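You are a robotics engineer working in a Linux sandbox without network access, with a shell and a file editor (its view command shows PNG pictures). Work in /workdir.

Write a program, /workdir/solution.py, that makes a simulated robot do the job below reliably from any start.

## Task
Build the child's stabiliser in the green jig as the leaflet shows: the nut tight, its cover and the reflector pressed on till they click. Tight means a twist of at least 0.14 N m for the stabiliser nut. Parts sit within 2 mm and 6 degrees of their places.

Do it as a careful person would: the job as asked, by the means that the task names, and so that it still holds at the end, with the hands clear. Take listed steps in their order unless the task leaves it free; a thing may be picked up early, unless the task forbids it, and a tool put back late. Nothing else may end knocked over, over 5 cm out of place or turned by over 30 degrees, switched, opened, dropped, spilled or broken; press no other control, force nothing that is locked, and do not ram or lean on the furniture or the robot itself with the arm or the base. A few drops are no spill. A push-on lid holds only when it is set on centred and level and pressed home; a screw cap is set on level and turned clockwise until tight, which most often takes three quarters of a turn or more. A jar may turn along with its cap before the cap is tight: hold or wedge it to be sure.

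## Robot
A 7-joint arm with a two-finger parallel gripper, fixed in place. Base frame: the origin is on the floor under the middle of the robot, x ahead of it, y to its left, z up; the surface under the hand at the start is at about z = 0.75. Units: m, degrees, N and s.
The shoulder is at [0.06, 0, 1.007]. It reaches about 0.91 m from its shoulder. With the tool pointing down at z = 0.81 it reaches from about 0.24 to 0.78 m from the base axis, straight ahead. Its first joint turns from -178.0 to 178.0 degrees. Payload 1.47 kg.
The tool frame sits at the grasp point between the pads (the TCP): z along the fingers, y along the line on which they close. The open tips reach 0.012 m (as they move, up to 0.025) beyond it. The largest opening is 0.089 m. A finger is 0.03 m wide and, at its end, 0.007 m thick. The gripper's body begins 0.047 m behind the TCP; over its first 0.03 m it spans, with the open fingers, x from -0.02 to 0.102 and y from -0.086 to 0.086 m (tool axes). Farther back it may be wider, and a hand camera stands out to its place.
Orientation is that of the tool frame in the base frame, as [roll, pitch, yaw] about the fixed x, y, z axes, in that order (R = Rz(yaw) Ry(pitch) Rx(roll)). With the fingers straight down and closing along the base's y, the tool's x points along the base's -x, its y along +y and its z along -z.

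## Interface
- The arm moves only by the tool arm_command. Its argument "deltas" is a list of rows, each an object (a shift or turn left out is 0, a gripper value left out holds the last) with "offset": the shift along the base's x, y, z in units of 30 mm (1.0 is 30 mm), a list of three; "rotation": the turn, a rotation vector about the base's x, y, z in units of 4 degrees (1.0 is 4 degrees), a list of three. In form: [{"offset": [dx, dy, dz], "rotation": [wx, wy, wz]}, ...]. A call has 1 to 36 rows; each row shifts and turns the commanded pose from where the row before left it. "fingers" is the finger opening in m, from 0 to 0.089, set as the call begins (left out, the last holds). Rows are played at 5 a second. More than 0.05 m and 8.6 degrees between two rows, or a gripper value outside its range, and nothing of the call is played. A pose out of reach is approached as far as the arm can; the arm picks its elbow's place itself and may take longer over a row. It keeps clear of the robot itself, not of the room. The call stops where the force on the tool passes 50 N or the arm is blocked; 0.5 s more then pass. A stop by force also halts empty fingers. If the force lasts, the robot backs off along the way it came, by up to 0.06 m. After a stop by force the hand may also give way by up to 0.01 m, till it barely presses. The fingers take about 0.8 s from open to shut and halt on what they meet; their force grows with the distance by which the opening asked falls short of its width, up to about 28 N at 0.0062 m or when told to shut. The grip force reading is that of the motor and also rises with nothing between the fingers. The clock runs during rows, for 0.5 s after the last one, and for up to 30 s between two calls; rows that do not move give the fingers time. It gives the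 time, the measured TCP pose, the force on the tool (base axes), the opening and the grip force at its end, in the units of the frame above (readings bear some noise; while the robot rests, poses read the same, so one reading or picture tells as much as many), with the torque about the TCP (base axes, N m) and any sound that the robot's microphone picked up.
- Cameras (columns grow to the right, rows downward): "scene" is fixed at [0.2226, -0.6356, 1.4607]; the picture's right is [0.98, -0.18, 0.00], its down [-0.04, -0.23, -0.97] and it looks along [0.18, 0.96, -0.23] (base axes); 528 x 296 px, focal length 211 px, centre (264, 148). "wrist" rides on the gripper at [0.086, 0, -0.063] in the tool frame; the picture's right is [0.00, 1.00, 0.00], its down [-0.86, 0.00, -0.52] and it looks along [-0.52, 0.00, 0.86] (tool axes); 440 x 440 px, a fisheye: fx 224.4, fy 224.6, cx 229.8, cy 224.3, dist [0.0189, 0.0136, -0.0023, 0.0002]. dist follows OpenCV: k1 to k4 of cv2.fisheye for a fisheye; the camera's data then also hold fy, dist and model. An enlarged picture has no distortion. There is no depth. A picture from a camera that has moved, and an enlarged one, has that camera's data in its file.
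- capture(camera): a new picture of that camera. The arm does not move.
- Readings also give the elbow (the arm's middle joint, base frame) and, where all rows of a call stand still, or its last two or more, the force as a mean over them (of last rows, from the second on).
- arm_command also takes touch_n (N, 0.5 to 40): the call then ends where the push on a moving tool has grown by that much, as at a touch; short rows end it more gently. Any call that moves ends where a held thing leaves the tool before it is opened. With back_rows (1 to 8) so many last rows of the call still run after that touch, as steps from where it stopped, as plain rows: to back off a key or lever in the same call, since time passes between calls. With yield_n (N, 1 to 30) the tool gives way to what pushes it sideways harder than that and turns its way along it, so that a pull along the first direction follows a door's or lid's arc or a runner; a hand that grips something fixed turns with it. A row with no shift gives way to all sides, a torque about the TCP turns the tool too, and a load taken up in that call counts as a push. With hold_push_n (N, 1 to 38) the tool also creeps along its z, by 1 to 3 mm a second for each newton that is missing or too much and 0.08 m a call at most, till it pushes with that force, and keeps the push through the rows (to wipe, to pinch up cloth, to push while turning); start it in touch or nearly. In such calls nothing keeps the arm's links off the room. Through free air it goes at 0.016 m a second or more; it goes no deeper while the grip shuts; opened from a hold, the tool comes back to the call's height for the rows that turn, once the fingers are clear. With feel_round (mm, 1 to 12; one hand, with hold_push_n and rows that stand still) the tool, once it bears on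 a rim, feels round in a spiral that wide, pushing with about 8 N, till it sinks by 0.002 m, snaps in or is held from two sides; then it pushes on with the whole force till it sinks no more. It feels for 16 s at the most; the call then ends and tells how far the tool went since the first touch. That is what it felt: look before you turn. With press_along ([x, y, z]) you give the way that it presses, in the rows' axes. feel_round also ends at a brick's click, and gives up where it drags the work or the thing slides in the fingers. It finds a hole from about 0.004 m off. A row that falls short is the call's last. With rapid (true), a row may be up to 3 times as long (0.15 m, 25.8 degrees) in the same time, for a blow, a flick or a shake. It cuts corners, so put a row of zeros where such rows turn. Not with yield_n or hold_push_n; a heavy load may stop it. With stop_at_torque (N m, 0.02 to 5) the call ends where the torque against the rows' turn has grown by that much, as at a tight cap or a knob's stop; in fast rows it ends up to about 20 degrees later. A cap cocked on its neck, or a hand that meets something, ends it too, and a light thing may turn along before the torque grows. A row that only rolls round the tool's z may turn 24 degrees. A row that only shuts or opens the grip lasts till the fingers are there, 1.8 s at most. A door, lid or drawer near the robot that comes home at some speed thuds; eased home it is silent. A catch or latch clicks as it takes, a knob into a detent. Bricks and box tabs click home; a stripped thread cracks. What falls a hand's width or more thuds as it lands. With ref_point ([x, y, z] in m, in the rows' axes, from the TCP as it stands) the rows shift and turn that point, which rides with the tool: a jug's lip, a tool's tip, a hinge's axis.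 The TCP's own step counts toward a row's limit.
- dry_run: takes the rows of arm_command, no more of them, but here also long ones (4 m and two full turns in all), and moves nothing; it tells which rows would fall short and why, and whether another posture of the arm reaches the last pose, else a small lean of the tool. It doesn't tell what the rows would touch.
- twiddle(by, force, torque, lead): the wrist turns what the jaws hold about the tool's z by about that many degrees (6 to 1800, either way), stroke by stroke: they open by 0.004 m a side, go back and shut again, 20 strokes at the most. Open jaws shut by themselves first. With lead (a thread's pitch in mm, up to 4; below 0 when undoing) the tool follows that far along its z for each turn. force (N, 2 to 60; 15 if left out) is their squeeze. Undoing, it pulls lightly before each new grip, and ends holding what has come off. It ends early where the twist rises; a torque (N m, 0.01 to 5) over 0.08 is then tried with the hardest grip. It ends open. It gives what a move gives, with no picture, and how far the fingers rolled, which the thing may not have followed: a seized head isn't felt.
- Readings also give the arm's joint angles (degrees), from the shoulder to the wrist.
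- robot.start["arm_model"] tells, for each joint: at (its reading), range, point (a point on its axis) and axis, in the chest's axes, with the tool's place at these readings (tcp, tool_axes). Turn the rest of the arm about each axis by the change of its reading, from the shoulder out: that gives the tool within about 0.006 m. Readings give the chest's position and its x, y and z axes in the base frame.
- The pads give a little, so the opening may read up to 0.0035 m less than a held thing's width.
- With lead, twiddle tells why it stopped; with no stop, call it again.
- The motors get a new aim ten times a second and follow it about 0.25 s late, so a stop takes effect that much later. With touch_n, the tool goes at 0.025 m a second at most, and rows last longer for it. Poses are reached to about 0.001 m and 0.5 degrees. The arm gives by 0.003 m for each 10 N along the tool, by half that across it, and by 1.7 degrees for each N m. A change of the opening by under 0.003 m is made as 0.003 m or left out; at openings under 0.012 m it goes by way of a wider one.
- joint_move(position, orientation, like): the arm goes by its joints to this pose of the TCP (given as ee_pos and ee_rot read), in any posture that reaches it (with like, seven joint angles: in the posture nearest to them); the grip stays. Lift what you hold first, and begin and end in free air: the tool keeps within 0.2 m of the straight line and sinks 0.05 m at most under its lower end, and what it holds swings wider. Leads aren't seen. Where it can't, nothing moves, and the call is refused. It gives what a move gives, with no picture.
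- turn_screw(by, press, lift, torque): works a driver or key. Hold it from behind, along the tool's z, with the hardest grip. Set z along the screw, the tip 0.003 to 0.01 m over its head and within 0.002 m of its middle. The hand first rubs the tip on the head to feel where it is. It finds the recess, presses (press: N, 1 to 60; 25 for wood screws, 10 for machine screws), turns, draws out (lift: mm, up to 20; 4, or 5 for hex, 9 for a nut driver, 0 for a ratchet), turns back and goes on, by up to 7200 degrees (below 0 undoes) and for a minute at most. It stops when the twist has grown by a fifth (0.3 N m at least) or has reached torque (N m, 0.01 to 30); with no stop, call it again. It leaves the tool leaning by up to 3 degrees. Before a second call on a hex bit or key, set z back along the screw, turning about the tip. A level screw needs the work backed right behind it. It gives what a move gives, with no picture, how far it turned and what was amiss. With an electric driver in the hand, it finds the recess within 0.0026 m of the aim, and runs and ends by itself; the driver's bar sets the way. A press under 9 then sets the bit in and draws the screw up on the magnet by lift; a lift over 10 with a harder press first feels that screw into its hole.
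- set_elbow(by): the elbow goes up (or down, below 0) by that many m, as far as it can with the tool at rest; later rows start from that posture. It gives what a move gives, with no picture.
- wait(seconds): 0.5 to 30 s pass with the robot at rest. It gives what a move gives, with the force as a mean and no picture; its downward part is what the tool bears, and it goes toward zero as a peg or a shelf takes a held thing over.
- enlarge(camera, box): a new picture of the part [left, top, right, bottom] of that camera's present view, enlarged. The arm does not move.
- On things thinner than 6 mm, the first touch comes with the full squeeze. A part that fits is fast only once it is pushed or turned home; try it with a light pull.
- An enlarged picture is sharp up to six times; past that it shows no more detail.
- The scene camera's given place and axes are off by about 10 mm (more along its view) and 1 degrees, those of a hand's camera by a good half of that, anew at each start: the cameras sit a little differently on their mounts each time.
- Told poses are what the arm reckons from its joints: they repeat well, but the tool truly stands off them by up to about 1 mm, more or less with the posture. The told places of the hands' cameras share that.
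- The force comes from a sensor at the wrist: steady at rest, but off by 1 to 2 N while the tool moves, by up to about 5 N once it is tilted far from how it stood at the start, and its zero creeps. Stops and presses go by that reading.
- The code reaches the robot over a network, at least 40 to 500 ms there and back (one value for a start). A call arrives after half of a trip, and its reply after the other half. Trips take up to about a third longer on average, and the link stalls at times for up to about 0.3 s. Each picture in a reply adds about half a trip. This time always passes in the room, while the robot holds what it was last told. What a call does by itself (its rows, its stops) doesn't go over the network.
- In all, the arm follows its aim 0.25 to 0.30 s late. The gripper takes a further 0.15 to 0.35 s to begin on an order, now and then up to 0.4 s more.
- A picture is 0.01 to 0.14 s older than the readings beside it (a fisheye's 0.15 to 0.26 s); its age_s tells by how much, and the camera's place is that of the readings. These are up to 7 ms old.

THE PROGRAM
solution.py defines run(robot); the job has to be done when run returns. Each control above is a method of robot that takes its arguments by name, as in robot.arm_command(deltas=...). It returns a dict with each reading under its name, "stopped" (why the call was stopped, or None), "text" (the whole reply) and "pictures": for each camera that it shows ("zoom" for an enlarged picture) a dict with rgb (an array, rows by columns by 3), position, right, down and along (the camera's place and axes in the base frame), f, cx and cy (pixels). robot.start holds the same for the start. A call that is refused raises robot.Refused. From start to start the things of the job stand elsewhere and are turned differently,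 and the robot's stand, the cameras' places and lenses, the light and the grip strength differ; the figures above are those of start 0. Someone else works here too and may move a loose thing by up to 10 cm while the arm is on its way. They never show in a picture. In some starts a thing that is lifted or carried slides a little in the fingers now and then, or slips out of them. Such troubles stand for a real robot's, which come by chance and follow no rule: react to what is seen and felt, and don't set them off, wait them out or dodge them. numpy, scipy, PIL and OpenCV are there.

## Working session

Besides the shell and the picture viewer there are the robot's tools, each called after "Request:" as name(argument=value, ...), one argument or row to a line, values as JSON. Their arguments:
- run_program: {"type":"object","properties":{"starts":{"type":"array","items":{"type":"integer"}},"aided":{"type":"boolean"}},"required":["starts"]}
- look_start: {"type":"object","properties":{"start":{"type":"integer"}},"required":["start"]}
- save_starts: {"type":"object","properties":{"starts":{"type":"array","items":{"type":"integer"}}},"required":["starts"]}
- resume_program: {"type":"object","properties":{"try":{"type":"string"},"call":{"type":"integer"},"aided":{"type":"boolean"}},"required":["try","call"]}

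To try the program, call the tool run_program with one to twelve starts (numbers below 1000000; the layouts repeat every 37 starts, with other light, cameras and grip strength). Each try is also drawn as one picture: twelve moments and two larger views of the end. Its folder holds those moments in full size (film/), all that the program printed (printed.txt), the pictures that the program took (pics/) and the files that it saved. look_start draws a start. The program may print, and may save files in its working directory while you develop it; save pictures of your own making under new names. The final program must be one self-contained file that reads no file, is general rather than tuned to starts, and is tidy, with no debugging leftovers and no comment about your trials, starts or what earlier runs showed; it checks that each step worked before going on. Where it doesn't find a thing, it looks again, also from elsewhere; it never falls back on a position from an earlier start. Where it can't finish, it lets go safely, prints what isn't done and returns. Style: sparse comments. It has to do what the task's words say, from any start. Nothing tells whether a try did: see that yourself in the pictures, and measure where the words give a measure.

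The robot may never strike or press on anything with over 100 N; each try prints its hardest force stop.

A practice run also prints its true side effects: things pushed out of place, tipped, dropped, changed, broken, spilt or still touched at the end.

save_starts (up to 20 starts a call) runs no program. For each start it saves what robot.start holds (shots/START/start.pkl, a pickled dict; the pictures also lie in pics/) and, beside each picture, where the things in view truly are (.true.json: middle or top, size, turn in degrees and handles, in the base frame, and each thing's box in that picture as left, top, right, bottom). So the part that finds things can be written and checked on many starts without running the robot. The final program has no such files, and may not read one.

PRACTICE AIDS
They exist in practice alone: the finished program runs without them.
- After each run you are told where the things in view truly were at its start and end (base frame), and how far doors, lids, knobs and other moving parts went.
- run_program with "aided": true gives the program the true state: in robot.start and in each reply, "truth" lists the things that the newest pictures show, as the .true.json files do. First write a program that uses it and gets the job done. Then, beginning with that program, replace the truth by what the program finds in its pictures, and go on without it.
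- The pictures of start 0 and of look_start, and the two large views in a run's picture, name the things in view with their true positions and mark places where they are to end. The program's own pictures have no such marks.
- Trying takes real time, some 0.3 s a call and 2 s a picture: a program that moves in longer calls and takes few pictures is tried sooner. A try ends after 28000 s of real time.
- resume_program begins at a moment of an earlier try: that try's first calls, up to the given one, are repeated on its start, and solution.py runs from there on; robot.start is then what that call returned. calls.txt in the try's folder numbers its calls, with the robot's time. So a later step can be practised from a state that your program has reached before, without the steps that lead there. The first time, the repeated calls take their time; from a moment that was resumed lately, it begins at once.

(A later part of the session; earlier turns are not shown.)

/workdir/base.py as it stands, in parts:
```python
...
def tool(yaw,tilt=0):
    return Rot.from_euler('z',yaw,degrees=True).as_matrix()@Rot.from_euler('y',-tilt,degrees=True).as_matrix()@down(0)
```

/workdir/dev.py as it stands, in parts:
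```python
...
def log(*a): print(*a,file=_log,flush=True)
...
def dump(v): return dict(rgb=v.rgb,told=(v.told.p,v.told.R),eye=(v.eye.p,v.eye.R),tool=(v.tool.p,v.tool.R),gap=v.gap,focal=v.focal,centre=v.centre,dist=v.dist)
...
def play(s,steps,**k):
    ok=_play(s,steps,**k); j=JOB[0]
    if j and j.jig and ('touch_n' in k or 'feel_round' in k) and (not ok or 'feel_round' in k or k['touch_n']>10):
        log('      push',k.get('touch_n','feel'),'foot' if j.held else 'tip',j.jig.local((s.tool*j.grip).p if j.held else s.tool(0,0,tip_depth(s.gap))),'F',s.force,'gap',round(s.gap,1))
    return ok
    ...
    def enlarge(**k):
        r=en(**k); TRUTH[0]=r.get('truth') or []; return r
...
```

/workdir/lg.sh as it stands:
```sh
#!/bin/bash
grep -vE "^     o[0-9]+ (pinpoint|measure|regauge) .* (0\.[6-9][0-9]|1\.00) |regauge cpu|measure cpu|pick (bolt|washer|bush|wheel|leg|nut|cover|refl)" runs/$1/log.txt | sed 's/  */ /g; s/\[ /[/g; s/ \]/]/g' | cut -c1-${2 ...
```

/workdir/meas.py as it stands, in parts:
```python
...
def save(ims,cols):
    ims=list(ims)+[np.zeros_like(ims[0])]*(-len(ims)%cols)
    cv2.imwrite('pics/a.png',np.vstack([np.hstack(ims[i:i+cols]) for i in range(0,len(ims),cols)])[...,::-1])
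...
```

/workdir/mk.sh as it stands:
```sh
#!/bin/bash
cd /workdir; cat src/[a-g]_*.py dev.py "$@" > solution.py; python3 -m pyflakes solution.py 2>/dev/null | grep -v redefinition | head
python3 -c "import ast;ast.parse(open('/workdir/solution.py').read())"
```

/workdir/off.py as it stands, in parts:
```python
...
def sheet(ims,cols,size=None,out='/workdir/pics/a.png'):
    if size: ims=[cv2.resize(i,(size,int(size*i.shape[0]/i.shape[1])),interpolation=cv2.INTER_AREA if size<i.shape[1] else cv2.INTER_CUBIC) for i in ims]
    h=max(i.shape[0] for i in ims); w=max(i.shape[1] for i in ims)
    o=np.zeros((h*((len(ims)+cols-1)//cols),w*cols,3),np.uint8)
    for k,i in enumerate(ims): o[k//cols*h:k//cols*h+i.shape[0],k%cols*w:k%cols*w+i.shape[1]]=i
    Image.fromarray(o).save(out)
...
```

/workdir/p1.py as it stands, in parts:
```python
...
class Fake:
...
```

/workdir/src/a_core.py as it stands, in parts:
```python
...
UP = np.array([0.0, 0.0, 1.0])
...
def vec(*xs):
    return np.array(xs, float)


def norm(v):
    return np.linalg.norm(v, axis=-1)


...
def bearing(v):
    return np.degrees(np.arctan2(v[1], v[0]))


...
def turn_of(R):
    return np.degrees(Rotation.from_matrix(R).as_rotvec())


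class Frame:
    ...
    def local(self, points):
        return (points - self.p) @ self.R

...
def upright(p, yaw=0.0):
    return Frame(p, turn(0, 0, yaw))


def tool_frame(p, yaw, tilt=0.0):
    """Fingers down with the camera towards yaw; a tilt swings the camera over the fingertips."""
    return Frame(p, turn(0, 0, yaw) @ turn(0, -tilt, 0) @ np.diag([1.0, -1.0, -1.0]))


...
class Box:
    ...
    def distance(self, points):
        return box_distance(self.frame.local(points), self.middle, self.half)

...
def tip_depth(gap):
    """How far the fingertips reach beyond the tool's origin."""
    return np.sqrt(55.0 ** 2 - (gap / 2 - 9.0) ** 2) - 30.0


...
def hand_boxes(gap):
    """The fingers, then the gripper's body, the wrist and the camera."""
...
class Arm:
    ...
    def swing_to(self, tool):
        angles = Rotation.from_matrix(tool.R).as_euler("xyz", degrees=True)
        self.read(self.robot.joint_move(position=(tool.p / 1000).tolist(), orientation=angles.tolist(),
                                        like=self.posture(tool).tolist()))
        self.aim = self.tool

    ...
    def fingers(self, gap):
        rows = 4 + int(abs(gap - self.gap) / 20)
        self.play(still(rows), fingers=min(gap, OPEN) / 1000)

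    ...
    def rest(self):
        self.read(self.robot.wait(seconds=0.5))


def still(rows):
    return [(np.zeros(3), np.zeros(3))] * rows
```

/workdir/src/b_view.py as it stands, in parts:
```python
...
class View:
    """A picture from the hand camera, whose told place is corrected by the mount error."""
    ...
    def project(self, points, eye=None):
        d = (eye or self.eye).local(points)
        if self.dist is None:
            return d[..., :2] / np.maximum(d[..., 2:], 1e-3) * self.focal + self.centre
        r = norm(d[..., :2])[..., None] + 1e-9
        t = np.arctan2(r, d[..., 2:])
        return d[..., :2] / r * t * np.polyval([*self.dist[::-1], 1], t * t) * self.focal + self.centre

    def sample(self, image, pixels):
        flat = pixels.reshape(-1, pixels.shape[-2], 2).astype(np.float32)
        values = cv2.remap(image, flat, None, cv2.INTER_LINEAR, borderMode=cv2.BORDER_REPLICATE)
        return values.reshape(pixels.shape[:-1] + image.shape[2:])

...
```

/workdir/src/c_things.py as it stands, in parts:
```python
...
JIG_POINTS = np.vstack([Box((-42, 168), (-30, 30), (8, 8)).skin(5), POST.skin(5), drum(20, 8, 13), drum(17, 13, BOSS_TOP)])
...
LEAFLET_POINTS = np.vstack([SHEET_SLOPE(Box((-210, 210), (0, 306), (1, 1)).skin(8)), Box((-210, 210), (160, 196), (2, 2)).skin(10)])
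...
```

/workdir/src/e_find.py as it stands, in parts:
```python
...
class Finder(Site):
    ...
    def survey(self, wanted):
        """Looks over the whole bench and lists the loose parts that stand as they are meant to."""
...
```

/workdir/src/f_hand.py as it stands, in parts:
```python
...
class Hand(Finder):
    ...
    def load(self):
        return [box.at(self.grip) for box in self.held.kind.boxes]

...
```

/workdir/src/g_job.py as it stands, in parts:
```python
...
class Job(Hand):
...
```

```bash
cd /workdir; ./lg.sh 025_start1 170 | head -90
```

```text
 calibrate cpu 3.3 (array([459.6, 488.2, 750.4]), np.float64(-44.9))
 survey cpu 38.4 bolt[-291,-14,0] wash[366,-40,20] wash[321,-46,20] wash[278,-51,20] bush[130,-84,0] whee[-294,124,0] leg[226,46,0] nut[85,43,0] cove[-229,-68,0] refl[188
 plan_pick cpu 25.3 nut None
 plan_pick cpu 15.0 nut None
 plan_pick cpu 12.6 nut angles [-160. 0.] gap 78 room 2.2 pad [12. -27. 21.1]
 push 5 tip [67.1 65.1 33.4] F [-0.3 -1.8 0.8] gap 77.6
 TROUBLE in pick the fingers met something beside the nut
[151s] seek nut
 POSTURE False [97. 39. -44. 112. -4. 24. 68.] [-52. 34. 105.]
 o005 LOCATE nut guess [85. 42.1 0.] 0.68 [85.8 42.3 4.2] true-est [-0.2 -0.6 -0.6] tilt 0 est 0
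 plan_pick cpu 21.6 nut None
 plan_pick cpu 16.9 nut None
 plan_pick cpu 15.8 nut angles [-160. 0.] gap 78 room 2.0 pad [12. -27. 21.1]
 push 5 tip [67.5 63.6 30.1] F [-0.8 -1.5 1.1] gap 77.6
 TROUBLE in pick the fingers met something beside the nut
[249s] seek nut
 POSTURE False [86. 38. -32. 105. -15. 29. 76.] [-48. 37. 102.]
 o009 LOCATE nut guess [85.4 41.9 0.] 0.78 [85.7 42.3 4.] true-est [-0.2 -0.6 -0.4] tilt 0 est 0
 plan_pick cpu 23.6 nut None
 plan_pick cpu 7.9 nut angles [-114. 0.] gap 31 room 1.5 pad [12. 0. 21.1]
 o013 regauge nut 0.38 [85.1 43.1 0.3] lean 0 moved [0.1 -0.2 0.]
[326s] put_down
 plan_rest cpu 0.1 [-108. -26. 0.] lean 0 tool [129. -0.]
 push 3 foot [-108. -25.9 -0.5] F [-0.1 -0.5 1.] gap 17.2
 plan_pick cpu 0.1 bolt angles [130. 0.] gap 24 room 8.0 pad [0. 0. 10.9]
[360s] insert bolt
 push 4 foot [-0.2 0.6 12.] F [-0.3 -0.5 1.5] gap 10.0
 o022 find_on_axis bolt 0.88 [-0.1 0.4 11.9] lean 0 moved [0.5 -0.1 -0.2]
 plan_pick cpu 0.1 nut angles [120. 0.] gap 31 room 8.0 pad [0. 0. 21.1]
 plan_pick cpu 0.2 washer angles [110. 0.] gap 39 room 7.7 pad [0. 0. 20.4]
[402s] insert first washer
 o030 find_on_axis washer 0.79 [-1. 0.1 19.4] lean 0 moved [0.3 0.1 -0.6]
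 plan_pick cpu 0.1 nut angles [120. 0.] gap 31 room 8.0 pad [0. 0. 21.1]
 plan_pick cpu 0.1 bush angles [100. 0.] gap 29 room 8.0 pad [0. 0. 11.]
[448s] insert bush
 push 4 foot [-0.3 0.6 21.4] F [-0.3 -0.3 0.3] gap 14.8
 o038 find_on_axis bush 0.68 [-0.4 0.2 22.6] lean 0 moved [0. -0.1 -0.4]
 plan_pick cpu 0.1 nut angles [120. 0.] gap 31 room 8.0 pad [0. 0. 21.1]
 plan_pick cpu 0.0 wheel angles [80. 30.] gap 44 room 8.0 pad [-9. -0. 20.1]
[493s] insert wheel
 reply 496.3 stopped in row 6: the held thing left the tool; the commanded pose is now the measured one {} 
 TROUBLE in insert the move ended early
[500s] seek wheel
 o044 LOCATE wheel guess [-281.9 119.6 0.] 0.54 [-276.2 117.7 16.8] true-est [-0.1 0.5 -1.2] tilt 0 est 3
 plan_pick cpu 0.0 nut angles [120. 0.] gap 31 room 8.0 pad [0. 0. 21.1]
 plan_pick cpu 0.1 wheel angles [90. 30.] gap 44 room 8.0 pad [-9. -0. 20.1]
[540s] insert wheel
 push 4 foot [0.6 -0. 20.9] F [0.1 -0.7 0.7] gap 29.6
 o051 find_on_axis wheel 0.83 [-0.2 -0.5 21.2] lean 1 moved [0.1 -0.5 0.1]
 plan_pick cpu 0.2 washer angles [110. 0.] gap 39 room 7.7 pad [0. 0. 20.4]
[588s] insert second washer
 push 4 foot [-0.3 0.7 75.5] F [-0.6 -0.5 0.6] gap 24.1
 reply 616.6 stopped in row 8: it sank and bears again, or is held from two sides; the commanded pose is now the measured o {'the tool went since the first touch': [-0.00
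 push feel foot [0.8 -0.7 56.8] F [0. -0.2 0.7] gap 23.7
 o059 find_on_axis washer 0.76 [-0.6 -0.2 55.8] lean 0 moved [0.2 0.1 -0.1]
 o060 measure leg 0.25 [367.4 29.5 0.2] lean 0 moved [-1.4 -0.4 -0.6]
 o061 measure leg 0.36 [223.5 41.2 0.1] lean 0 moved [-1. 0.5 -0.4]
 TROUBLE in measure the leg is not where it seemed to be
 TROUBLE in pick the leg is not where it seemed to be
[632s] seek leg
 o062 LOCATE leg guess [309.3 41.2 0.] 0.53 [308. 33.8 40.9] true-est [-0.6 0.3 -1.3] tilt 0 est 1
 POSTURE False [-16. 38. 34. 107. 14. 26. -72.] [50. 34. -101.]
 survey cpu 35.4 leg[232,43,20] wash[366,-40,20] nut[-108,-26,0] cove[-229,-68,0] refl[189,43,0] clutter 252 bulk 490
 o063 measure leg 0.57 [232. 41. 21.] lean 0 moved [0.8 -0. -0.9]
 o064 measure leg 0.57 [232. 41. 21.] lean 0 moved [0.7 -0.2 -0.9]
 plan_pick cpu 0.1 leg angles [130. 0.] gap 40 room 4.7 pad [0. 0. 15.9]
 o066 pinpoint leg 0.51 [231.1 40.5 19.8] lean 2 moved [0. 0. -0.1]
 o068 pinpoint leg 0.51 [231.1 40.5 19.7] lean 2 moved [-0. 0. -0.1]
[767s] insert leg
 push 4 foot [-0.4 -0. 59.3] F [-0.9 -0.7 -1.2] gap 26.0
 o073 find_on_axis leg 0.72 [-0.7 -0.3 60.6] lean 1 moved [0.2 0.1 -2.7]
 plan_pick cpu 0.2 washer angles [80. 0.] gap 39 room 7.7 pad [0. 0. 20.4]
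[808s] insert third washer
 o081 find_on_axis washer 0.84 [-0.9 -0.1 62.3] lean 0 moved [0.2 -0.1 -0.1]
 plan_pick cpu 0.1 nut angles [130. 0.] gap 31 room 8.0 pad [0. 0. 21.1]
[850s] insert nut
 push 4 foot [0. -0.3 72.9] F [-0.9 0.1 0.8] gap 16.8
 o089 find_on_axis nut 0.91 [-0. -0.1 72.8] lean 0 moved [0.4 0. -0.9]
 reply 939.8 {'fingers rolled': 1180.0, 'strokes': 7} 
 o090 find_on_axis nut 0.98 [0.1 -0.5 68.] lean 1 moved [0.5 0.1 -0.9]
 reply 1025.2 the twist at the wrist rose to the torque asked for {'fingers rolled': 987.0, 'strokes': 8} 
 o091 find_on_axis nut 0.79 [0.2 0.1 64.1] lean 0 moved [0.4 0.1 -0.6]
 plan_pick cpu 0.1 cover angles [130. 0.] gap 40 room 8.0 pad [0. 0. 17.9]
[1047s] insert cover
 push 4 foot [0.5 0.4 65.1] F [-0.4 -1. 1.2] gap 25.2
 reply 1068.1 {'heard': 'snap'} 
 push 30 foot [0.6 1.4 63.9] F [-2.5 -5.6 17.9] gap 25.2
 o099 find_on_axis cover 0.97 [0.8 -0.3 63.8] lean 0 moved [-0.4 0.1 0.5]
[1072s] press_home cover
 o102 measure reflector 0.50 [185.1 39.8 1.3] lean 29 moved [0.5 -0.4 0.2]
```

```bash
cd /workdir && ./lg.sh 025_start2 170 | tail -24; echo; ./lg.sh 025_start5 170 | tail -28; grep -h END runs/025*/log.txt | cut -c1-250
```

```text
 plan_pick cpu 0.3 reflector angles [9. 0.] gap 73 room 1.3 pad [-12. -18. 22.]
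 o081 regauge reflector 0.24 [169.8 23.1 1.1] lean 29 moved [0.1 0.2 0.1]
[643s] insert reflector
 push 30 foot [42.4 1.8 53.2] F [-2.5 -6. 24.6] gap 22.8
 o085 find_on_axis reflector 0.64 [42.3 1. 53.8] lean 0 moved [-0.8 0.2 0.2]
[671s] press_home reflector
 push 4 tip [42.1 2.3 79.8] F [0.5 -0.1 1.3] gap 0.0
 push 34 tip [39.4 6.8 75.4] F [-2.4 1.3 20.9] gap 0.0
 o086 find_on_axis reflector 0.42 [41.9 -1.2 55.] lean 0 moved [0.1 -0.5 -0.5]
 o087 find_on_axis reflector 0.19 [40.8 -0.4 56.] lean 0 moved [0.6 -0.7 -1.1]
 TROUBLE in press_home the reflector has left its seat
 o088 find_on_axis reflector 0.23 [40.8 -0.3 57.9] lean 0 moved [-0.4 0.5 -0.7]
 o089 check_assembly reflector 0.77 [37.7 -2.9 61.6] lean 0 moved [-1.8 1.4 -1.1]
 plan_pick cpu 1.5 reflector angles [120. 0.] gap 37 room 3.7 pad [0. 0. 21.]
[733s] insert reflector
 push 4 foot [42.5 0.3 60.9] F [1. -0.2 0.6] gap 23.2
 reply 761.5 {'the tool went since the first touch': [0.0001, 0.0005, -0.0003]} 
 push feel foot [42.2 0.8 57.7] F [3.2 -7. 9.5] gap 23.2
 push 4 foot [42.3 0.7 58.1] F [1.1 -0.8 2.5] gap 23.2
 reply 766.5 {'heard': 'snap'} 
 push 30 foot [42.6 1.1 56.4] F [-5.2 -10.1 25.2] gap 22.8
 o096 find_on_axis reflector 0.87 [42.4 0.8 56.9] lean 1 moved [-0.4 0.1 0.3]
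[770s] press_home reflector
END 2 bolt[-0.1, 0.4, 43.7] washer[-0.1, 0.4, 19.7] bush[-0.1, 0.4, 37.7] wheel[-0.1, 0.4, 37.7] washer[-0.1, 0.4, 56.7] leg[76.9, 1.2, 77.7] washer[0.6, 1.1, 62.7] nut[-

 push 4 foot [-0.4 -0.1 73.8] F [0.6 0.7 -0.3] gap 16.8
 o067 find_on_axis nut 0.99 [-0.2 -0.1 74.1] lean 0 moved [0.2 -0. -0.4]
 reply 591.8 {'fingers rolled': 1140.0, 'strokes': 7} 
 o068 find_on_axis nut 1.00 [0.4 -0.3 70.1] lean 0 moved [0.1 -0.1 -0.]
 reply 681.4 the twist at the wrist rose to the torque asked for {'fingers rolled': 1022.0, 'strokes': 8} 
 o069 find_on_axis nut 0.81 [0.3 0.4 65.7] lean 0 moved [0.1 -0.1 -0.1]
 plan_pick cpu 0.1 cover angles [140. 0.] gap 40 room 8.0 pad [0. 0. 17.9]
 TROUBLE in pick the cover is not in the fingers
[710s] seek cover
 o074 LOCATE cover guess [-294.5 -88.8 0.] 0.52 [-294.2 -88.4 6.8] true-est [-0.4 0.1 2.5] tilt 0 est 3
 plan_pick cpu 0.1 cover angles [140. 0.] gap 40 room 8.0 pad [0. 0. 17.9]
[772s] insert cover
 push 4 foot [-0.3 0.5 66.6] F [0. 0.6 0.8] gap 25.2
 reply 796.1 {'heard': 'snap'} 
 push 30 foot [-0.2 1.5 63.] F [-3. -4.5 16.8] gap 24.8
 o081 find_on_axis cover 1.00 [1.2 0. 64.3] lean 0 moved [-0.5 0. 0.3]
[801s] press_home cover
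 plan_pick cpu 0.1 reflector angles [120. 0.] gap 37 room 8.0 pad [0. 0. 20.9]
[824s] insert reflector
 push 4 foot [41.5 0.2 61.6] F [-0.2 0.4 -0.2] gap 22.8
 reply 859.1 {'the tool went since the first touch': [0.0002, -0.0019, -0.0039]} 
 push feel foot [42.8 -0.4 57.6] F [1.4 1. 8.4] gap 22.8
 push 4 foot [42.6 -0.3 57.8] F [0.2 0.6 0.9] gap 22.8
 reply 865.3 {'heard': 'snap'} 
 push 30 foot [42.9 0.6 56.4] F [-7.1 -6.9 23.4] gap 22.8
 o090 find_on_axis reflector 0.92 [42.6 0.2 57.1] lean 1 moved [-0.3 -0.2 0.4]
[870s] press_home reflector
END 2 bolt[-0.2, -0.1, 44.3] washer[-0.2, -0.1, 20.3] bush[-0.2, -0.1, 38.3] wheel[-0.2, -0.1, 38.3] washer[-0.2, -0.1, 57.3] leg[76.1, -0.2, 78.3] washer[-0.2, -0.1, 63.
END 2 bolt[0.4, 0.1, 43.6] wheel[1.1, -0.6, 37.6] washer[0.4, 0.1, 56.6] leg[76.8, 0.0, 77.6] washer[0.4, 0.1, 62.6] nut[0.4, 0.1, 67.6] cover[0.4, 0.1, 73.6] reflector[42.8, 0.1, 63.6]
END 2 bolt[-0.6, -0.9, 44.5] washer[-0.6, -0.9, 20.5] bush[-1.3, -0.2, 38.5] wheel[-1.3, -0.2, 38.5] washer[-0.6, -0.9, 57.5] leg[76.5, -0.5, 78.5] washer[-0.6, -0.9, 63.5] nut[-0.6, -0.9, 68.5] cover[-0.6, -0.9, 74.5] reflector[42.5, -0.3, 64.5]
END 2 bolt[-0.1, -0.1, 44.6] washer[-0.1, -0.1, 20.6] bush[-0.1, -0.1, 38.6] wheel[-0.1, -0.1, 38.6] washer[-0.1, -0.1, 57.6] leg[76.3, -0.3, 78.6] washer[-0.1, -0.1, 63.6] nut[-0.1, -0.1, 68.6] cover[-0.1, -0.1, 74.6] reflector[42.4, -0.2, 64.6]
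END 2 bolt[-0.1, 0.4, 43.7] washer[-0.1, 0.4, 19.7] bush[-0.1, 0.4, 37.7] wheel[-0.1, 0.4, 37.7] washer[-0.1, 0.4, 56.7] leg[76.9, 1.2, 77.7] washer[0.6, 1.1, 62.7] nut[-0.1, 0.4, 67.7] cover[-0.1, 0.4, 73.7] reflector[42.3, 0.4, 63.7]
END 2 bolt[0.1, -1.2, 44.2] washer[0.1, -1.2, 20.2] bush[0.1, -1.2, 38.2] wheel[0.1, -1.2, 38.2] washer[-0.6, -0.5, 57.2] leg[75.8, -0.4, 78.2] washer[0.1, 0.2, 63.2] nut[0.1, -1.2, 68.2] cover[0.1, -1.2, 74.2] reflector[41.8, -0.5, 64.2]
END 2 bolt[-0.2, -0.1, 44.3] washer[-0.2, -0.1, 20.3] bush[-0.2, -0.1, 38.3] wheel[-0.2, -0.1, 38.3] washer[-0.2, -0.1, 57.3] leg[76.1, -0.2, 78.3] washer[-0.2, -0.1, 63.3] nut[-0.2, -0.1, 68.3] cover[-0.2, -0.1, 74.3] reflector[42.2, -0.2, 64.3]
```

```bash
cd /workdir && grep -A22 "plan_pick.*reflector angles \[9" runs/025_start2/log.txt | sed 's/  */ /g' | cut -c1-170; ls runs/025_start2 | grep -E "^o0(7[6-9]|8[0-9])"; cat mo.py; python3 mo.py 025_start2 300 80 81 82 83 84 85 86 89
```

```text
 plan_pick cpu 0.3 reflector angles [9. 0.] gap 73 room 1.3 pad [-12. -18. 22.]
 o079 pinpoint reflector 0.63 [153.9 32.9 1.5] lean 29 moved [ 0. 0.6 -0.2]
 o080 pinpoint reflector 0.66 [154. 32.8 1.5] lean 29 moved [0. 0.1 0. ]
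 o081 regauge reflector 0.24 [169.8 23.1 1.1] lean 29 moved [0.1 0.2 0.1]
 o082 regauge reflector 0.79 [167.6 21.7 -2.2] lean 44 moved [-0.6 0.3 0.7]
 regauge cpu 0.5 true-est [8.4 2. 4.6] tilt 27 est 44 gap 23.2
[643s] insert reflector
 o083 regauge reflector 0.77 [39.8 0.4 76.1] lean 0 moved [-0.1 -0. -0. ]
 regauge cpu 0.1 true-est [-1.3 -0.7 8.2] tilt 23 est 0 gap 23.2
 o084 regauge reflector 0.80 [40.9 -0.5 64.5] lean 0 moved [-0. -0. 0.]
 regauge cpu 0.1 true-est [-1.4 -1.3 8.8] tilt 23 est 0 gap 23.2
 push 30 foot [42.4 1.8 53.2] F [-2.5 -6. 24.6] gap 22.8
 o085 find_on_axis reflector 0.64 [42.3 1. 53.8] lean 0 moved [-0.8 0.2 0.2]
[671s] press_home reflector
 push 4 tip [42.1 2.3 79.8] F [ 0.5 -0.1 1.3] gap 0.0
 push 34 tip [39.4 6.8 75.4] F [-2.4 1.3 20.9] gap 0.0
 o086 find_on_axis reflector 0.42 [41.9 -1.2 55. ] lean 0 moved [ 0.1 -0.5 -0.5]
 o087 find_on_axis reflector 0.19 [40.8 -0.4 56. ] lean 0 moved [ 0.6 -0.7 -1.1]
 TROUBLE in press_home the reflector has left its seat
 o088 find_on_axis reflector 0.23 [40.8 -0.3 57.9] lean 0 moved [-0.4 0.5 -0.7]
 o089 check_assembly reflector 0.77 [37.7 -2.9 61.6] lean 0 moved [-1.8 1.4 -1.1]
[711s] pick reflector
 o090 measure reflector 1.00 [37.7 -3.2 61.5] lean 0 moved [-0.1 -0.1 0.1]
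o076_reflector_measure_54.jpg
o077_reflector_measure_53.jpg
o078_reflector_measure_70.jpg
o079_reflector_pinpoint_63.jpg
o080_reflector_pinpoint_65.jpg
o081_reflector_regauge_24.jpg
o082_reflector_regauge_79.jpg
o083_reflector_regauge_77.jpg
o084_reflector_regauge_79.jpg
o085_reflector_find_on_axis_63.jpg
o086_reflector_find_on_axis_42.jpg
o087_reflector_find_on_axis_19.jpg
o088_reflector_find_on_axis_23.jpg
o089_reflector_check_assembly_77.jpg
import sys,glob,cv2,numpy as np
from PIL import Image
run=sys.argv[1]; size=int(sys.argv[2]); ims=[]
for n in sys.argv[3:]:
    r=run
    if ':' in n: r,n=n.split(':')
    f=glob.glob(f'/workdir/runs/{r}/o{int(n):03d}_*.jpg')[0] if n.isdigit() else f'/workdir/runs/{r}/{n}.jpg'
    im=np.array(Image.open(f))
    for k in range(im.shape[1]//im.shape[0]):
        t=cv2.resize(im[:,k*im.shape[0]:(k+1)*im.shape[0]],(size,size),interpolation=cv2.INTER_AREA); cv2.putText(t,n,(3,14),0,0.5,(0,255,255),1); ims.append(t)
c=min(len(ims),1320//size); o=np.zeros((size*((len(ims)+c-1)//c),size*c,3),np.uint8)
for k,i in enumerate(ims): o[k//c*size:k//c*size+size,k%c*size:k%c*size+size]=i
Image.fromarray(o).save('/workdir/pics/a.png')
```

View /workdir/pics/a.png

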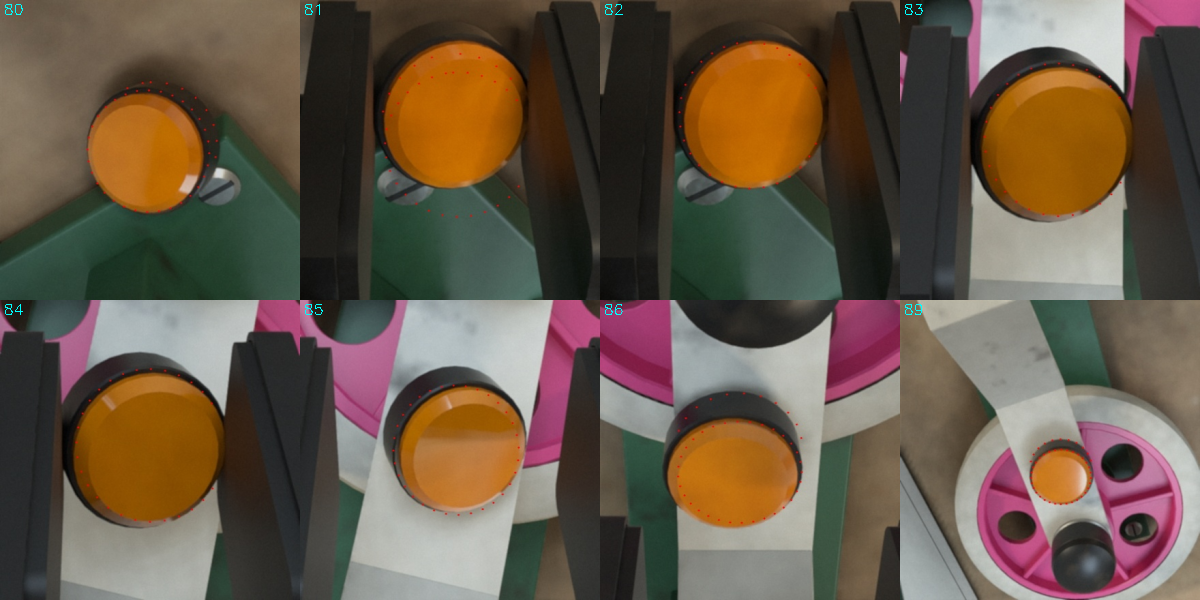

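```bash
cd /workdir && grep -B3 -A9 "plan_pick.*cover" runs/025_start5/log.txt | sed 's/  */ /g' | cut -c1-170 | head -14; grep -A3 "stabiliser nut" runs/025_start1/printed.txt | head -3; for k in bolt washer bush wheel leg nut cover reflector; do echo $k $(for r in runs/025_*; do grep -E "measure $k [01]\.|measure cpu" $r/log.txt | awk '/measure cpu/{if(m)printf "%s ",m; m=0; next}{if($4>m)m=$4}'; done); done; ls runs/025_start1/pics | head -40 | tr '\n' ' '; sed -n 40,62p runs/025_start1/calls.txt | tr '\n' ';'
```

```text
 o070 measure cover 1.00 [-250.1 -62.5 0.1] lean 0 moved [ 0.1 0.1 -0. ]
 o071 measure cover 1.00 [-250.1 -62.5 0.1] lean 0 moved [-0. -0.1 -0.1]
 measure cpu 0.4 true-est [0.2 0.9 0.2] tilt 0 est 0
 plan_pick cpu 0.1 cover angles [140. 0.] gap 40 room 8.0 pad [ 0. 0. 17.9]
 o072 pinpoint cover 0.82 [-250.1 -62.3 0.9] lean 0 moved [-0. 0.1 -0.8]
 o073 pinpoint cover 0.87 [-250. -62.1 0.9] lean 0 moved [-0.1 0.2 0. ]
 TROUBLE in pick the cover is not in the fingers
[710s] seek cover
 o074 LOCATE cover guess [-294.5 -88.8 0. ] 0.52 [-294.2 -88.4 6.8] true-est [-0.4 0.1 2.5] tilt 0 est 3
[730s] pick cover
 o075 measure cover 1.00 [-294.6 -88.5 0.1] lean 0 moved [-0.1 -0.1 -0.1]
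 measure cpu 0.1 true-est [ 0.1 -0. 0.2] tilt 0 est 0
 plan_pick cpu 0.1 cover angles [140. 0.] gap 40 room 8.0 pad [ 0. 0. 17.9]
 o076 pinpoint cover 0.82 [-294.6 -88.5 1.1] lean 0 moved [-0.1 0.1 -1. ]
bolt 1.00 0.85 1.00 1.00 0.93 0.82
washer 0.73 0.71 0.68 0.95 1.00 0.96 0.88 0.85 0.82 0.78 0.78 0.77 0.96 0.93 0.89 0.83 0.98 0.96
bush 0.97 1.00 0.96 0.96 0.95 0.89
wheel 0.74 0.75 0.82 0.80 0.80 0.90 0.84
leg 0.57 0.70 0.55 0.51 0.69 0.55
nut 0.95 0.99 1.00 1.00 1.00 0.91 1.00 1.00 1.00
cover 1.00 0.95 0.95 0.92 1.00 0.89 1.00 1.00
reflector 1.00 0.80 0.75 0.70 1.00 1.00 1.00
000_scene.json 000_scene.png 000_wrist.json 000_wrist.png 005_wrist.json 005_wrist.png 008_wrist.json 008_wrist.png 009_zoom.json 009_zoom.png 012_zoom.json 012_zoom.png 014_zoom.json 014_zoom.png 017_zoom.json 017_zoom.png 019_zoom.json 019_zoom.png 022_zoom.json 022_zoom.png 024_zoom.json 024_zoom.png 027_zoom.json 027_zoom.png 029_zoom.json 029_zoom.png 034_zoom.json 034_zoom.png 036_zoom.json 036_zoom.png 039_zoom.json 039_zoom.png 041_zoom.json 041_zoom.png 044_zoom.json 044_zoom.png 045_wrist.json 045_wrist.png 047_zoom.json 047_zoom.png 40 70.1 s enlarge;41 73.5 s arm_command;42 73.7 s enlarge;43 108.5 s arm_command;44 108.8 s enlarge;45 138.8 s arm_command;46 146.2 s arm_command;47 146.4 s enlarge;48 148.2 s arm_command;49 149.4 s wait;50 151.4 s arm_command;51 153.5 s arm_command;52 157.5 s arm_command;53 157.7 s enlarge;54 160.9 s arm_command;55 161.2 s enlarge;56 165.8 s arm_command;57 166.0 s enlarge;58 169.6 s arm_command;59 169.9 s enlarge;60 202.5 s arm_command;61 202.7 s enlarge;62 234.8 s arm_command;
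```

```bash
cd /workdir && ls runs/025_start1/film; python3 - <<'E'
from PIL import Image
r='runs/025_start1/'
a=[Image.open(r+'pics/'+n).convert('RGB').resize((440,440)) for n in ('044_zoom.png','045_wrist.png','047_zoom.png')]
o=Image.new('RGB',(1320,440))
for k,i in enumerate(a): o.paste(i,(440*k,0))
o.save('pics/a.png')
E
```

```text
00_0s.png
01_29s.png
02_57s.png
03_139s.png
04_203s.png
05_300s.png
06_373s.png
07_472s.png
08_583s.png
09_745s.png
10_940s.png
11_1170s.png
```

View /workdir/pics/a.png

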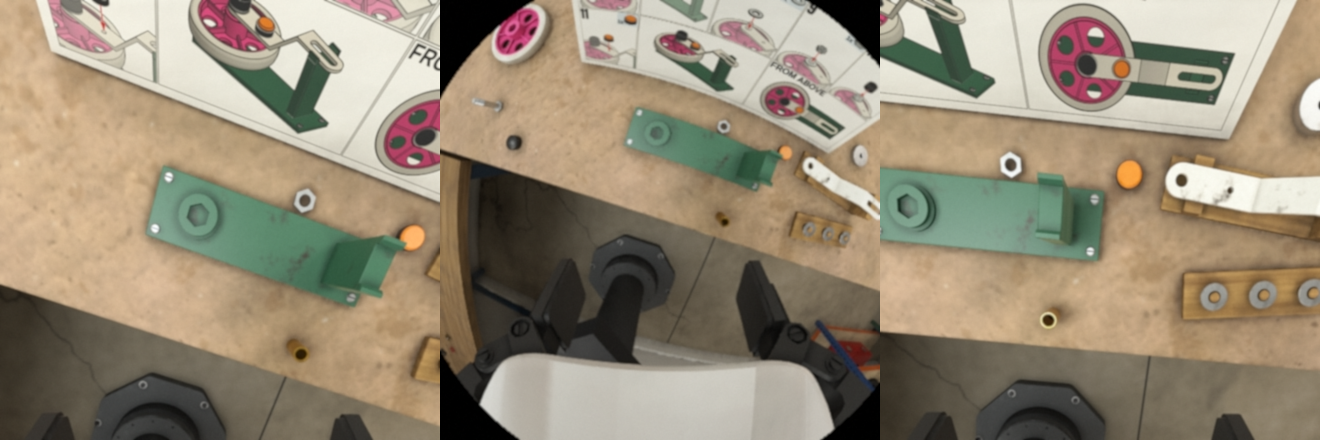

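```bash
cd /workdir && cat > t12.py <<'E'
from p1 import *
d=survey('025_start1',0); s=Job(Fake(1)); s.jig=d['jig']; s.leaflet=d['leaflet']
for tip,gap in (((67.1,65.1,33.4),77.6),((67.5,63.6,30.1),77.6)):
    t=tool_frame(s.jig(*tip)+UP*tip_depth(gap),-160)
    for name,P in (('leaflet',s.leaflet(LEAFLET_POINTS)),('jig',s.jig(JIG_POINTS))):
        loc=t.local(P); D=np.array([b.distance(loc) for b in hand_boxes(round(gap))])
        for k in np.argsort(D.min(1))[:2]: print(name,'box',k,round(D[k].min(),1),'tool',loc[D[k].argmin()],'jig',s.jig.local(P[D[k].argmin()]))
print(s.jig.local(s.leaflet.p), s.leaflet.yaw-s.jig.yaw)
E
python3 t12.py; python3 -c "
from PIL import Image
i=Image.open('runs/025_start1/film/03_139s.png'); print(i.size)"; sed -n 63,72p runs/025_start1/calls.txt | tr '\n' ';'; ls runs/025_start1/pics | sed -n 41,60p | tr '\n' ' '
```

```text
leaflet box 1 3.0 tool [-16.04  49.97  15.15] jig [ 28.66 100.82  34.47]
leaflet box 3 7.3 tool [-23.15  53.28   1.56] jig [ 28.67 108.67  48.06]
jig box 6 2.5 tool [ 11.24 -84.67 -42.48] jig [139.    19.    92.11]
jig box 4 2.8 tool [ 16.33 -73.8  -32.58] jig [127.    19.    82.21]
leaflet box 1 3.0 tool [-17.02  42.13  18.65] jig [36.57 96.88 27.68]
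leaflet box 3 6.9 tool [-20.78  52.62   5.06] jig [ 28.66 104.75  41.27]
jig box 6 1.1 tool [ 10.05 -83.67 -40.83] jig [139.    19.    87.16]
jig box 4 1.8 tool [ 15.14 -72.8  -30.94] jig [127.    19.    77.26]
[64.27 81.99  0.  ] -0.13022676847408832
(640, 400)
63 243.1 s arm_command;64 243.3 s enlarge;65 245.3 s arm_command;66 246.6 s wait;67 248.7 s arm_command;68 250.7 s arm_command;69 256.1 s arm_command;70 256.5 s enlarge;71 260.2 s arm_command;72 260.4 s enlarge;050_zoom.json 050_zoom.png 052_zoom.json 052_zoom.png 055_zoom.json 055_zoom.png 060_zoom.json 060_zoom.png 067_zoom.json 067_zoom.png 069_zoom.json 069_zoom.png 072_zoom.json 072_zoom.png 074_zoom.json 074_zoom.png 077_zoom.json 077_zoom.png 081_zoom.json 081_zoom.png 
```

```bash
cd /workdir && python3 - <<'E'
import json,glob
f=glob.glob('shots/16/pics/*scene*.true.json')[0]
d=json.load(open(f))
d=d if isinstance(d,list) else d.get('things',d)
for x in d:
    if any(k in x['name'] for k in ('leaflet','brush','rest','jig','reflector')): print(json.dumps(x)[:420])
E
ls shots
```

```text
0
1
10
11
12
13
14
15
16
17
18
19
2
3
4
5
6
7
8
9
```

```bash
cd /workdir && python3 - <<'E'
import json,glob
seen=set()
for f in sorted(glob.glob('shots/*/pics/*.true.json')):
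    d=json.load(open(f))
    for x in d:
        if x['name'] not in seen:
            seen.add(x['name']); print(json.dumps({k:v for k,v in x.items() if k!='box'})[:300])
E
```

```text
Traceback (most recent call last):
  File "<stdin>", line 6, in <module>
TypeError: string indices must be integers, not 'str'
```

```bash
cd /workdir && python3 - <<'E'
import json,glob
seen=set()
for f in sorted(glob.glob('shots/*/pics/*.true.json')):
    d=json.load(open(f))
    L=[v for v in d.values() if isinstance(v,list)][0]
    for x in L:
        if x['name'] not in seen:
            seen.add(x['name']); print(json.dumps({k:v for k,v in x.items() if 'box' not in k})[:260])
print({k:v for k,v in d.items() if not isinstance(v,list)})
E
```

```text
{"name": "stabiliser axle bolt", "centre": [0.354, 0.504, 0.782], "size": [0.017, 0.02, 0.065], "yaw": -68.0, "tilt": 0, "foot_top_z": [0.75, 0.815]}
{"name": "brass wheel bush", "centre": [0.424, 0.278, 0.767], "size": [0.015, 0.014, 0.034], "yaw": -174.0, "tilt": 0, "foot_top_z": [0.75, 0.784]}
{"name": "pink stabiliser wheel", "centre": [0.371, 0.655, 0.766], "size": [0.116, 0.116, 0.033], "yaw": -114.0, "tilt": 0, "foot_top_z": [0.75, 0.783]}
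{"name": "white stabiliser leg", "centre": [0.699, 0.15, 0.79], "size": [0.178, 0.026, 0.04], "yaw": -46.0, "tilt": 0, "foot_top_z": [0.77, 0.81]}
{"name": "stabiliser nut", "centre": [0.267, 0.482, 0.754], "size": [0.017, 0.02, 0.008], "yaw": 152.0, "tilt": 0, "foot_top_z": [0.75, 0.758]}
{"name": "black nut cover", "centre": [0.393, 0.458, 0.759], "size": [0.026, 0.026, 0.018], "yaw": -144.0, "tilt": 0, "foot_top_z": [0.75, 0.768]}
{"name": "round orange reflector", "centre": [0.473, 0.3, 0.765], "size": [0.023, 0.023, 0.015], "yaw": 63.0, "tilt": 0, "foot_top_z": [0.758, 0.773]}
{"name": "stabiliser leaflet", "centre": [0.625, 0.425, 0.883], "size": [0.42, 0.193, 0.265], "yaw": -44.0, "tilt": 0, "foot_top_z": [0.75, 1.015]}
{"name": "stabiliser washer", "centre": [0.527, 0.159, 0.771], "size": [0.025, 0.024, 0.002], "yaw": -55.0, "tilt": 0, "foot_top_z": [0.77, 0.772]}
{"name": "washer peg board", "centre": [0.553, 0.122, 0.762], "size": [0.14, 0.044, 0.025], "yaw": -55.0, "tilt": 0, "foot_top_z": [0.75, 0.775]}
{"name": "leg rest", "centre": [0.597, 0.192, 0.778], "size": [0.16, 0.044, 0.056], "yaw": -44.0, "tilt": 0, "foot_top_z": [0.75, 0.806]}
{"name": "reflector rest", "centre": [0.707, 0.325, 0.756], "size": [0.038, 0.038, 0.012], "yaw": -45.0, "tilt": 0, "foot_top_z": [0.75, 0.762]}
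{'time_s': 0.0}
```

```bash
cd /workdir && cat > x1.py <<'E'

def run(robot):
    arm=Arm(robot); P=robot.start['pictures']['scene']; eye=vec(*P['position'])*1e3
    p=vec(360,-130,1150); d=p+UP*70-eye; out=[]
    el=np.degrees(np.arcsin(-d[2]/norm(d)))
    for yaw,tilt,gaps in ((bearing(d),-el,(88,60,37,20)),(bearing(d)-90,0,(88,))):
        arm.swing_to(tool_frame(p,yaw,tilt))
        for gap in gaps:
            arm.fingers(gap); arm.rest()
            c=(arm.tool(0,0,-75)-eye)@np.c_[P['right'],P['down'],P['along']]; x,y=c[:2]/c[2]*P['f']+(P['cx'],P['cy'])
            z=robot.enlarge(camera='scene',box=[float(v) for v in (x-48,y-48,x+48,y+48)])['pictures']['zoom']
            out.append((z,arm.tool.p,arm.tool.R,arm.gap))
    pickle.dump(out,open('hand.pkl','wb'))
E
./mk.sh x1.py
```

```text
(no output)
```

Request:
run_program(
  starts=[0],
  aided=true,
)

```text
start 0: the program ran to its end; ended at 22 s after 17 calls; force stops 0; side effects: none; picture: runs/026_start0/film.png
truly, at the start (base frame, m): stabiliser axle bolt middle [0.354, 0.504, 0.782], turned -68.0 degrees; brass wheel bush middle [0.424, 0.278, 0.767], turned -174.0 degrees; pink stabiliser wheel middle [0.371, 0.655, 0.766], turned -114.0 degrees; white stabiliser leg middle [0.699, 0.15, 0.79], turned -46.0 degrees; stabiliser nut middle [0.267, 0.482, 0.754], turned 152.0 degrees; black nut cover middle [0.393, 0.458, 0.759], turned -144.0 degrees; round orange reflector middle [0.473, 0.3, 0.765], turned 63.0 degrees; stabiliser leaflet middle [0.625, 0.425, 0.883], turned -44.0 degrees
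truly, at the end (base frame, m): stabiliser axle bolt middle [0.354, 0.504, 0.782], turned -68.0 degrees; stabiliser washer middle [0.576, 0.135, 0.771], turned -44.0 degrees; brass wheel bush middle [0.424, 0.278, 0.767], turned -174.0 degrees; pink stabiliser wheel middle [0.371, 0.655, 0.766], turned -114.0 degrees; stabiliser washer middle [0.608, 0.104, 0.771], turned -44.0 degrees; white stabiliser leg middle [0.699, 0.15, 0.79], turned -46.0 degrees; stabiliser washer middle [0.64, 0.072, 0.771], turned -44.0 degrees; stabiliser nut middle [0.267, 0.482, 0.754], turned 152.0 degrees; black nut cover middle [0.393, 0.458, 0.759], turned -144.0 degrees; round orange reflector middle [0.473, 0.3, 0.765], turned 63.0 degrees
```

```bash
cd /workdir && cat > x2.py <<'E'
from off import *
H=pickle.load(open('runs/026_start0/hand.pkl','rb')); ims=[]
for k,(z,p,R,gap) in enumerate(H):
    t=Frame(p,R); v=View(z,t,gap,Frame((0,0,0)))
    a,b=np.meshgrid(np.arange(-110,110,0.5),np.arange(-170,45,0.5))
    pts=t(np.dstack([0*a,a,b]) if k<4 else np.dstack([a+25,0*a,b]))
    img=v.sample(v.rgb,v.project(pts)); img=(255*(img/255.)**0.55).astype(np.uint8)
    for B in hand_boxes(round(gap)):
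        s=B.span[1] if k<4 else B.span[0]-25
        cv2.rectangle(img,(int((s[0]+110)*2),int((B.span[2,0]+170)*2)),(int((s[1]+110)*2),int((B.span[2,1]+170)*2)),(255,0,0),1)
    ims.append(img)
sheet([ims[k] for k in (0,2,3,4)],2,560)
E
python3 x2.py
```

```text
(no output)
```

View /workdir/pics/a.png

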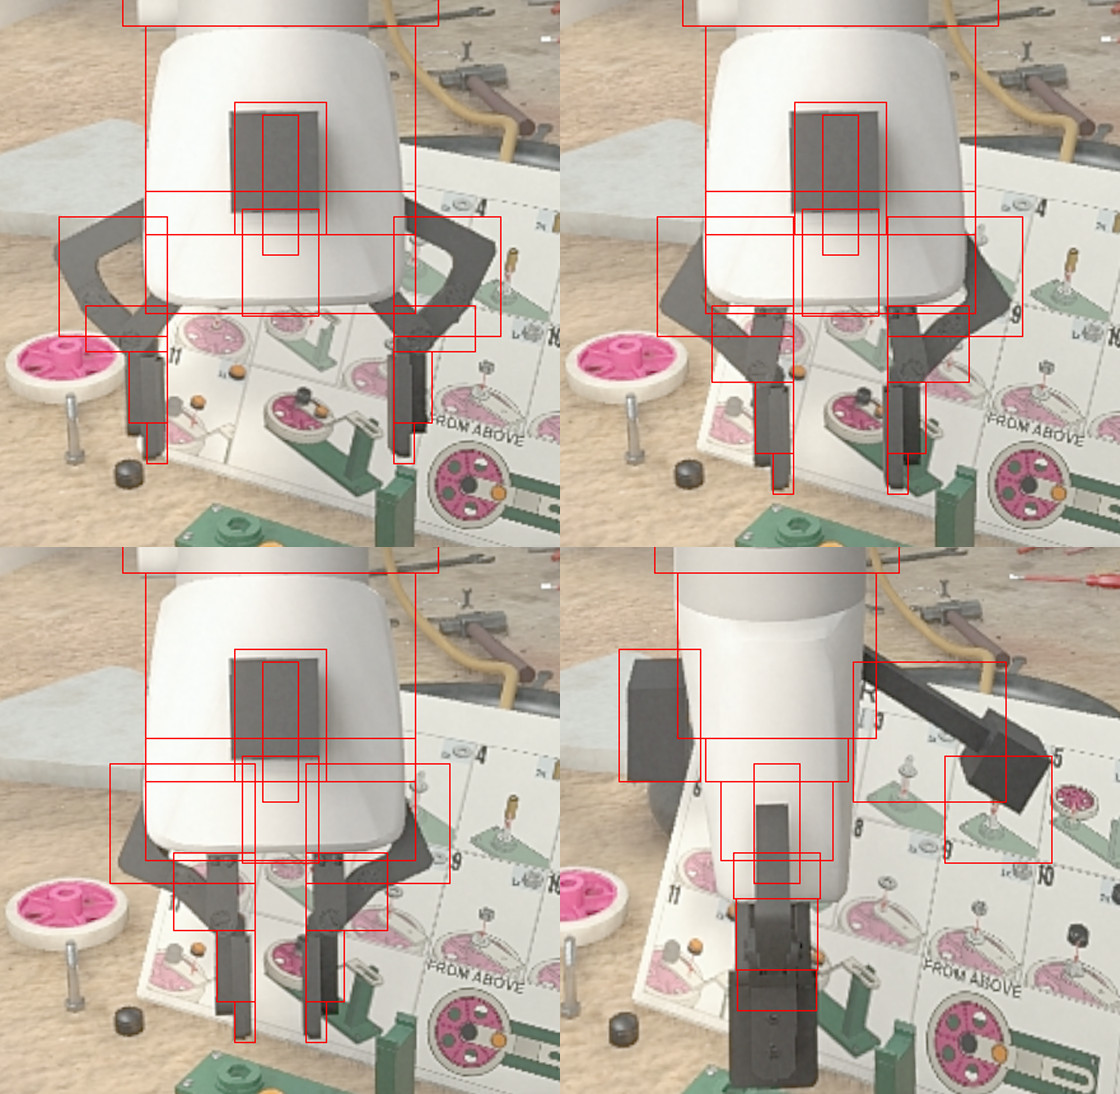

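```bash
cd /workdir && cat > x1.py <<'E'

def run(robot):
    arm=Arm(robot); log(arm.limits.T)
    for r,b in ((420,30),(560,40),(700,20)):
        for sgn in (1,-1):
            p=upright((60,0,0),b)(r-60,0,1090 if r<650 else 1060)
            arm.swing_to(tool_frame(p,b-sgn*120)); arm.rest()
            for roll in (150,165,172,179,186):
                g=tool_frame(p,b-sgn*roll)
                n=5; ok=arm.play([((g.p-arm.aim.p)/n,turn_of(g.R@arm.aim.R.T)/n)]*n+still(2))
                log(r,sgn*roll,ok,arm.joints.round(),'miss',round(norm(arm.tool.p-g.p),1),round(norm(turn_of(g.R@arm.tool.R.T)),1))
E
./mk.sh x1.py
```

```text
(no output)
```

Request:
run_program(
  starts=[0],
  aided=true,
)

```text
start 0: the program ran to its end; ended at 106 s after 42 calls; force stops 0; side effects: none; picture: runs/027_start0/film.png
truly, at the start (base frame, m): stabiliser axle bolt middle [0.354, 0.504, 0.782], turned -68.0 degrees; brass wheel bush middle [0.424, 0.278, 0.767], turned -174.0 degrees; pink stabiliser wheel middle [0.371, 0.655, 0.766], turned -114.0 degrees; white stabiliser leg middle [0.699, 0.15, 0.79], turned -46.0 degrees; stabiliser nut middle [0.267, 0.482, 0.754], turned 152.0 degrees; black nut cover middle [0.393, 0.458, 0.759], turned -144.0 degrees; round orange reflector middle [0.473, 0.3, 0.765], turned 63.0 degrees; stabiliser leaflet middle [0.625, 0.425, 0.883], turned -44.0 degrees
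truly, at the end (base frame, m): stabiliser axle bolt middle [0.354, 0.504, 0.782], turned -68.0 degrees; stabiliser washer middle [0.576, 0.135, 0.771], turned -44.0 degrees; brass wheel bush middle [0.424, 0.278, 0.767], turned -174.0 degrees; pink stabiliser wheel middle [0.371, 0.655, 0.766], turned -114.0 degrees; stabiliser washer middle [0.608, 0.104, 0.771], turned -44.0 degrees; white stabiliser leg middle [0.699, 0.15, 0.79], turned -46.0 degrees; stabiliser washer middle [0.64, 0.072, 0.771], turned -44.0 degrees; stabiliser nut middle [0.267, 0.482, 0.754], turned 152.0 degrees; black nut cover middle [0.393, 0.458, 0.759], turned -144.0 degrees; round orange reflector middle [0.473, 0.3, 0.765], turned 63.0 degrees; stabiliser leaflet middle [0.625, 0.425, 0.883], turned -44.0 degrees; leg rest middle [0.695, 0.154, 0.778], turned -46.0 degrees; reflector rest middle [0.778, 0.184, 0.756], turned -45.0 degrees; washer peg board middle [0.608, 0.104, 0.762], turned -44.0 degrees; hand brush middle [0.884, 0.106, 0.789], turned 50.0 degrees
```

```bash
cd /workdir && sed 's/  */ /g' runs/027_start0/log.txt | cut -c1-150
```

```text
[[-175. -116. -175. -3. -175. -95. -175.]
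 [ 175. 118. 175. 181. 175. 178. 175.]]
420 150 True [ 25. -23. 4. 119. 2. 84. 148.] miss 1.0 0.2
420 165 True [ 22. -23. 6. 119. 2. 84. 162.] miss 1.1 0.1
420 172 True [ 22. -23. 6. 119. 2. 84. 170.] miss 1.0 0.1
420 179 True [ 18. -23. 10. 119. 4. 84. 175.] miss 1.0 0.2
420 186 True [ -4. -26. 26. 119. 11. 85. 175.] miss 1.2 0.3
420 -150 True [ 37. -23. -5. 119. -2. 84. -148.] miss 0.2 0.1
420 -165 True [ 40. -23. -7. 119. -3. 84. -162.] miss 0.2 0.3
420 -172 True [ 41. -23. -8. 119. -3. 84. -169.] miss 0.2 0.1
420 -179 True [ 42. -23. -10. 119. -4. 84. -176.] miss 0.5 0.3
420 -186 True [ 62. -26. -25. 119. -10. 85. -175.] miss 0.4 0.2
560 150 True [ 44. 4. -4. 91. 0. 84. 150.] miss 0.6 0.2
560 165 True [ 44. 5. -4. 91. 0. 84. 165.] miss 0.9 0.2
560 172 True [ 44. 5. -4. 91. 0. 84. 171.] miss 0.9 0.5
560 179 True [ 86. 7. -50. 91. 6. 85. 175.] miss 1.0 0.4
560 186 True [108. 15. -78. 91. 15. 86. 175.] miss 1.0 0.1
560 -150 True [ 40. 4. -0. 91. -0. 84. -150.] miss 0.2 0.3
560 -165 True [ 40. 5. 1. 91. 0. 84. -165.] miss 0.4 0.4
560 -172 True [ 39. 5. 1. 91. 0. 84. -172.] miss 0.3 0.4
560 -179 True [ -10. 7. 54. 92. -6. 84. -175.] miss 0.4 0.2
560 -186 True [ -28. 15. 78. 92. -14. 85. -175.] miss 0.3 0.4
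700 150 True [ 21. 41. -2. 42. 2. 97. 150.] miss 1.2 0.2
700 165 True [ 22. 41. -5. 43. 3. 96. 164.] miss 0.7 0.3
700 172 True [ 23. 40. -6. 44. 4. 96. 170.] miss 0.9 0.5
700 179 True [ 27. 41. -15. 43. 10. 96. 176.] miss 0.6 0.3
700 186 True [ 37. 46. -43. 42. 30. 100. 175.] miss 0.7 0.3
700 -150 True [ 17. 40. 6. 44. -4. 95. -149.] miss 1.1 0.3
700 -165 True [ 16. 41. 8. 44. -5. 96. -163.] miss 0.7 0.2
700 -172 True [ 16. 41. 9. 43. -6. 96. -170.] miss 0.8 0.3
700 -179 True [ 15. 41. 10. 43. -7. 96. -176.] miss 0.6 0.3
700 -186 True [ 3. 46. 44. 42. -31. 100. -175.] miss 0.2 0.2
```

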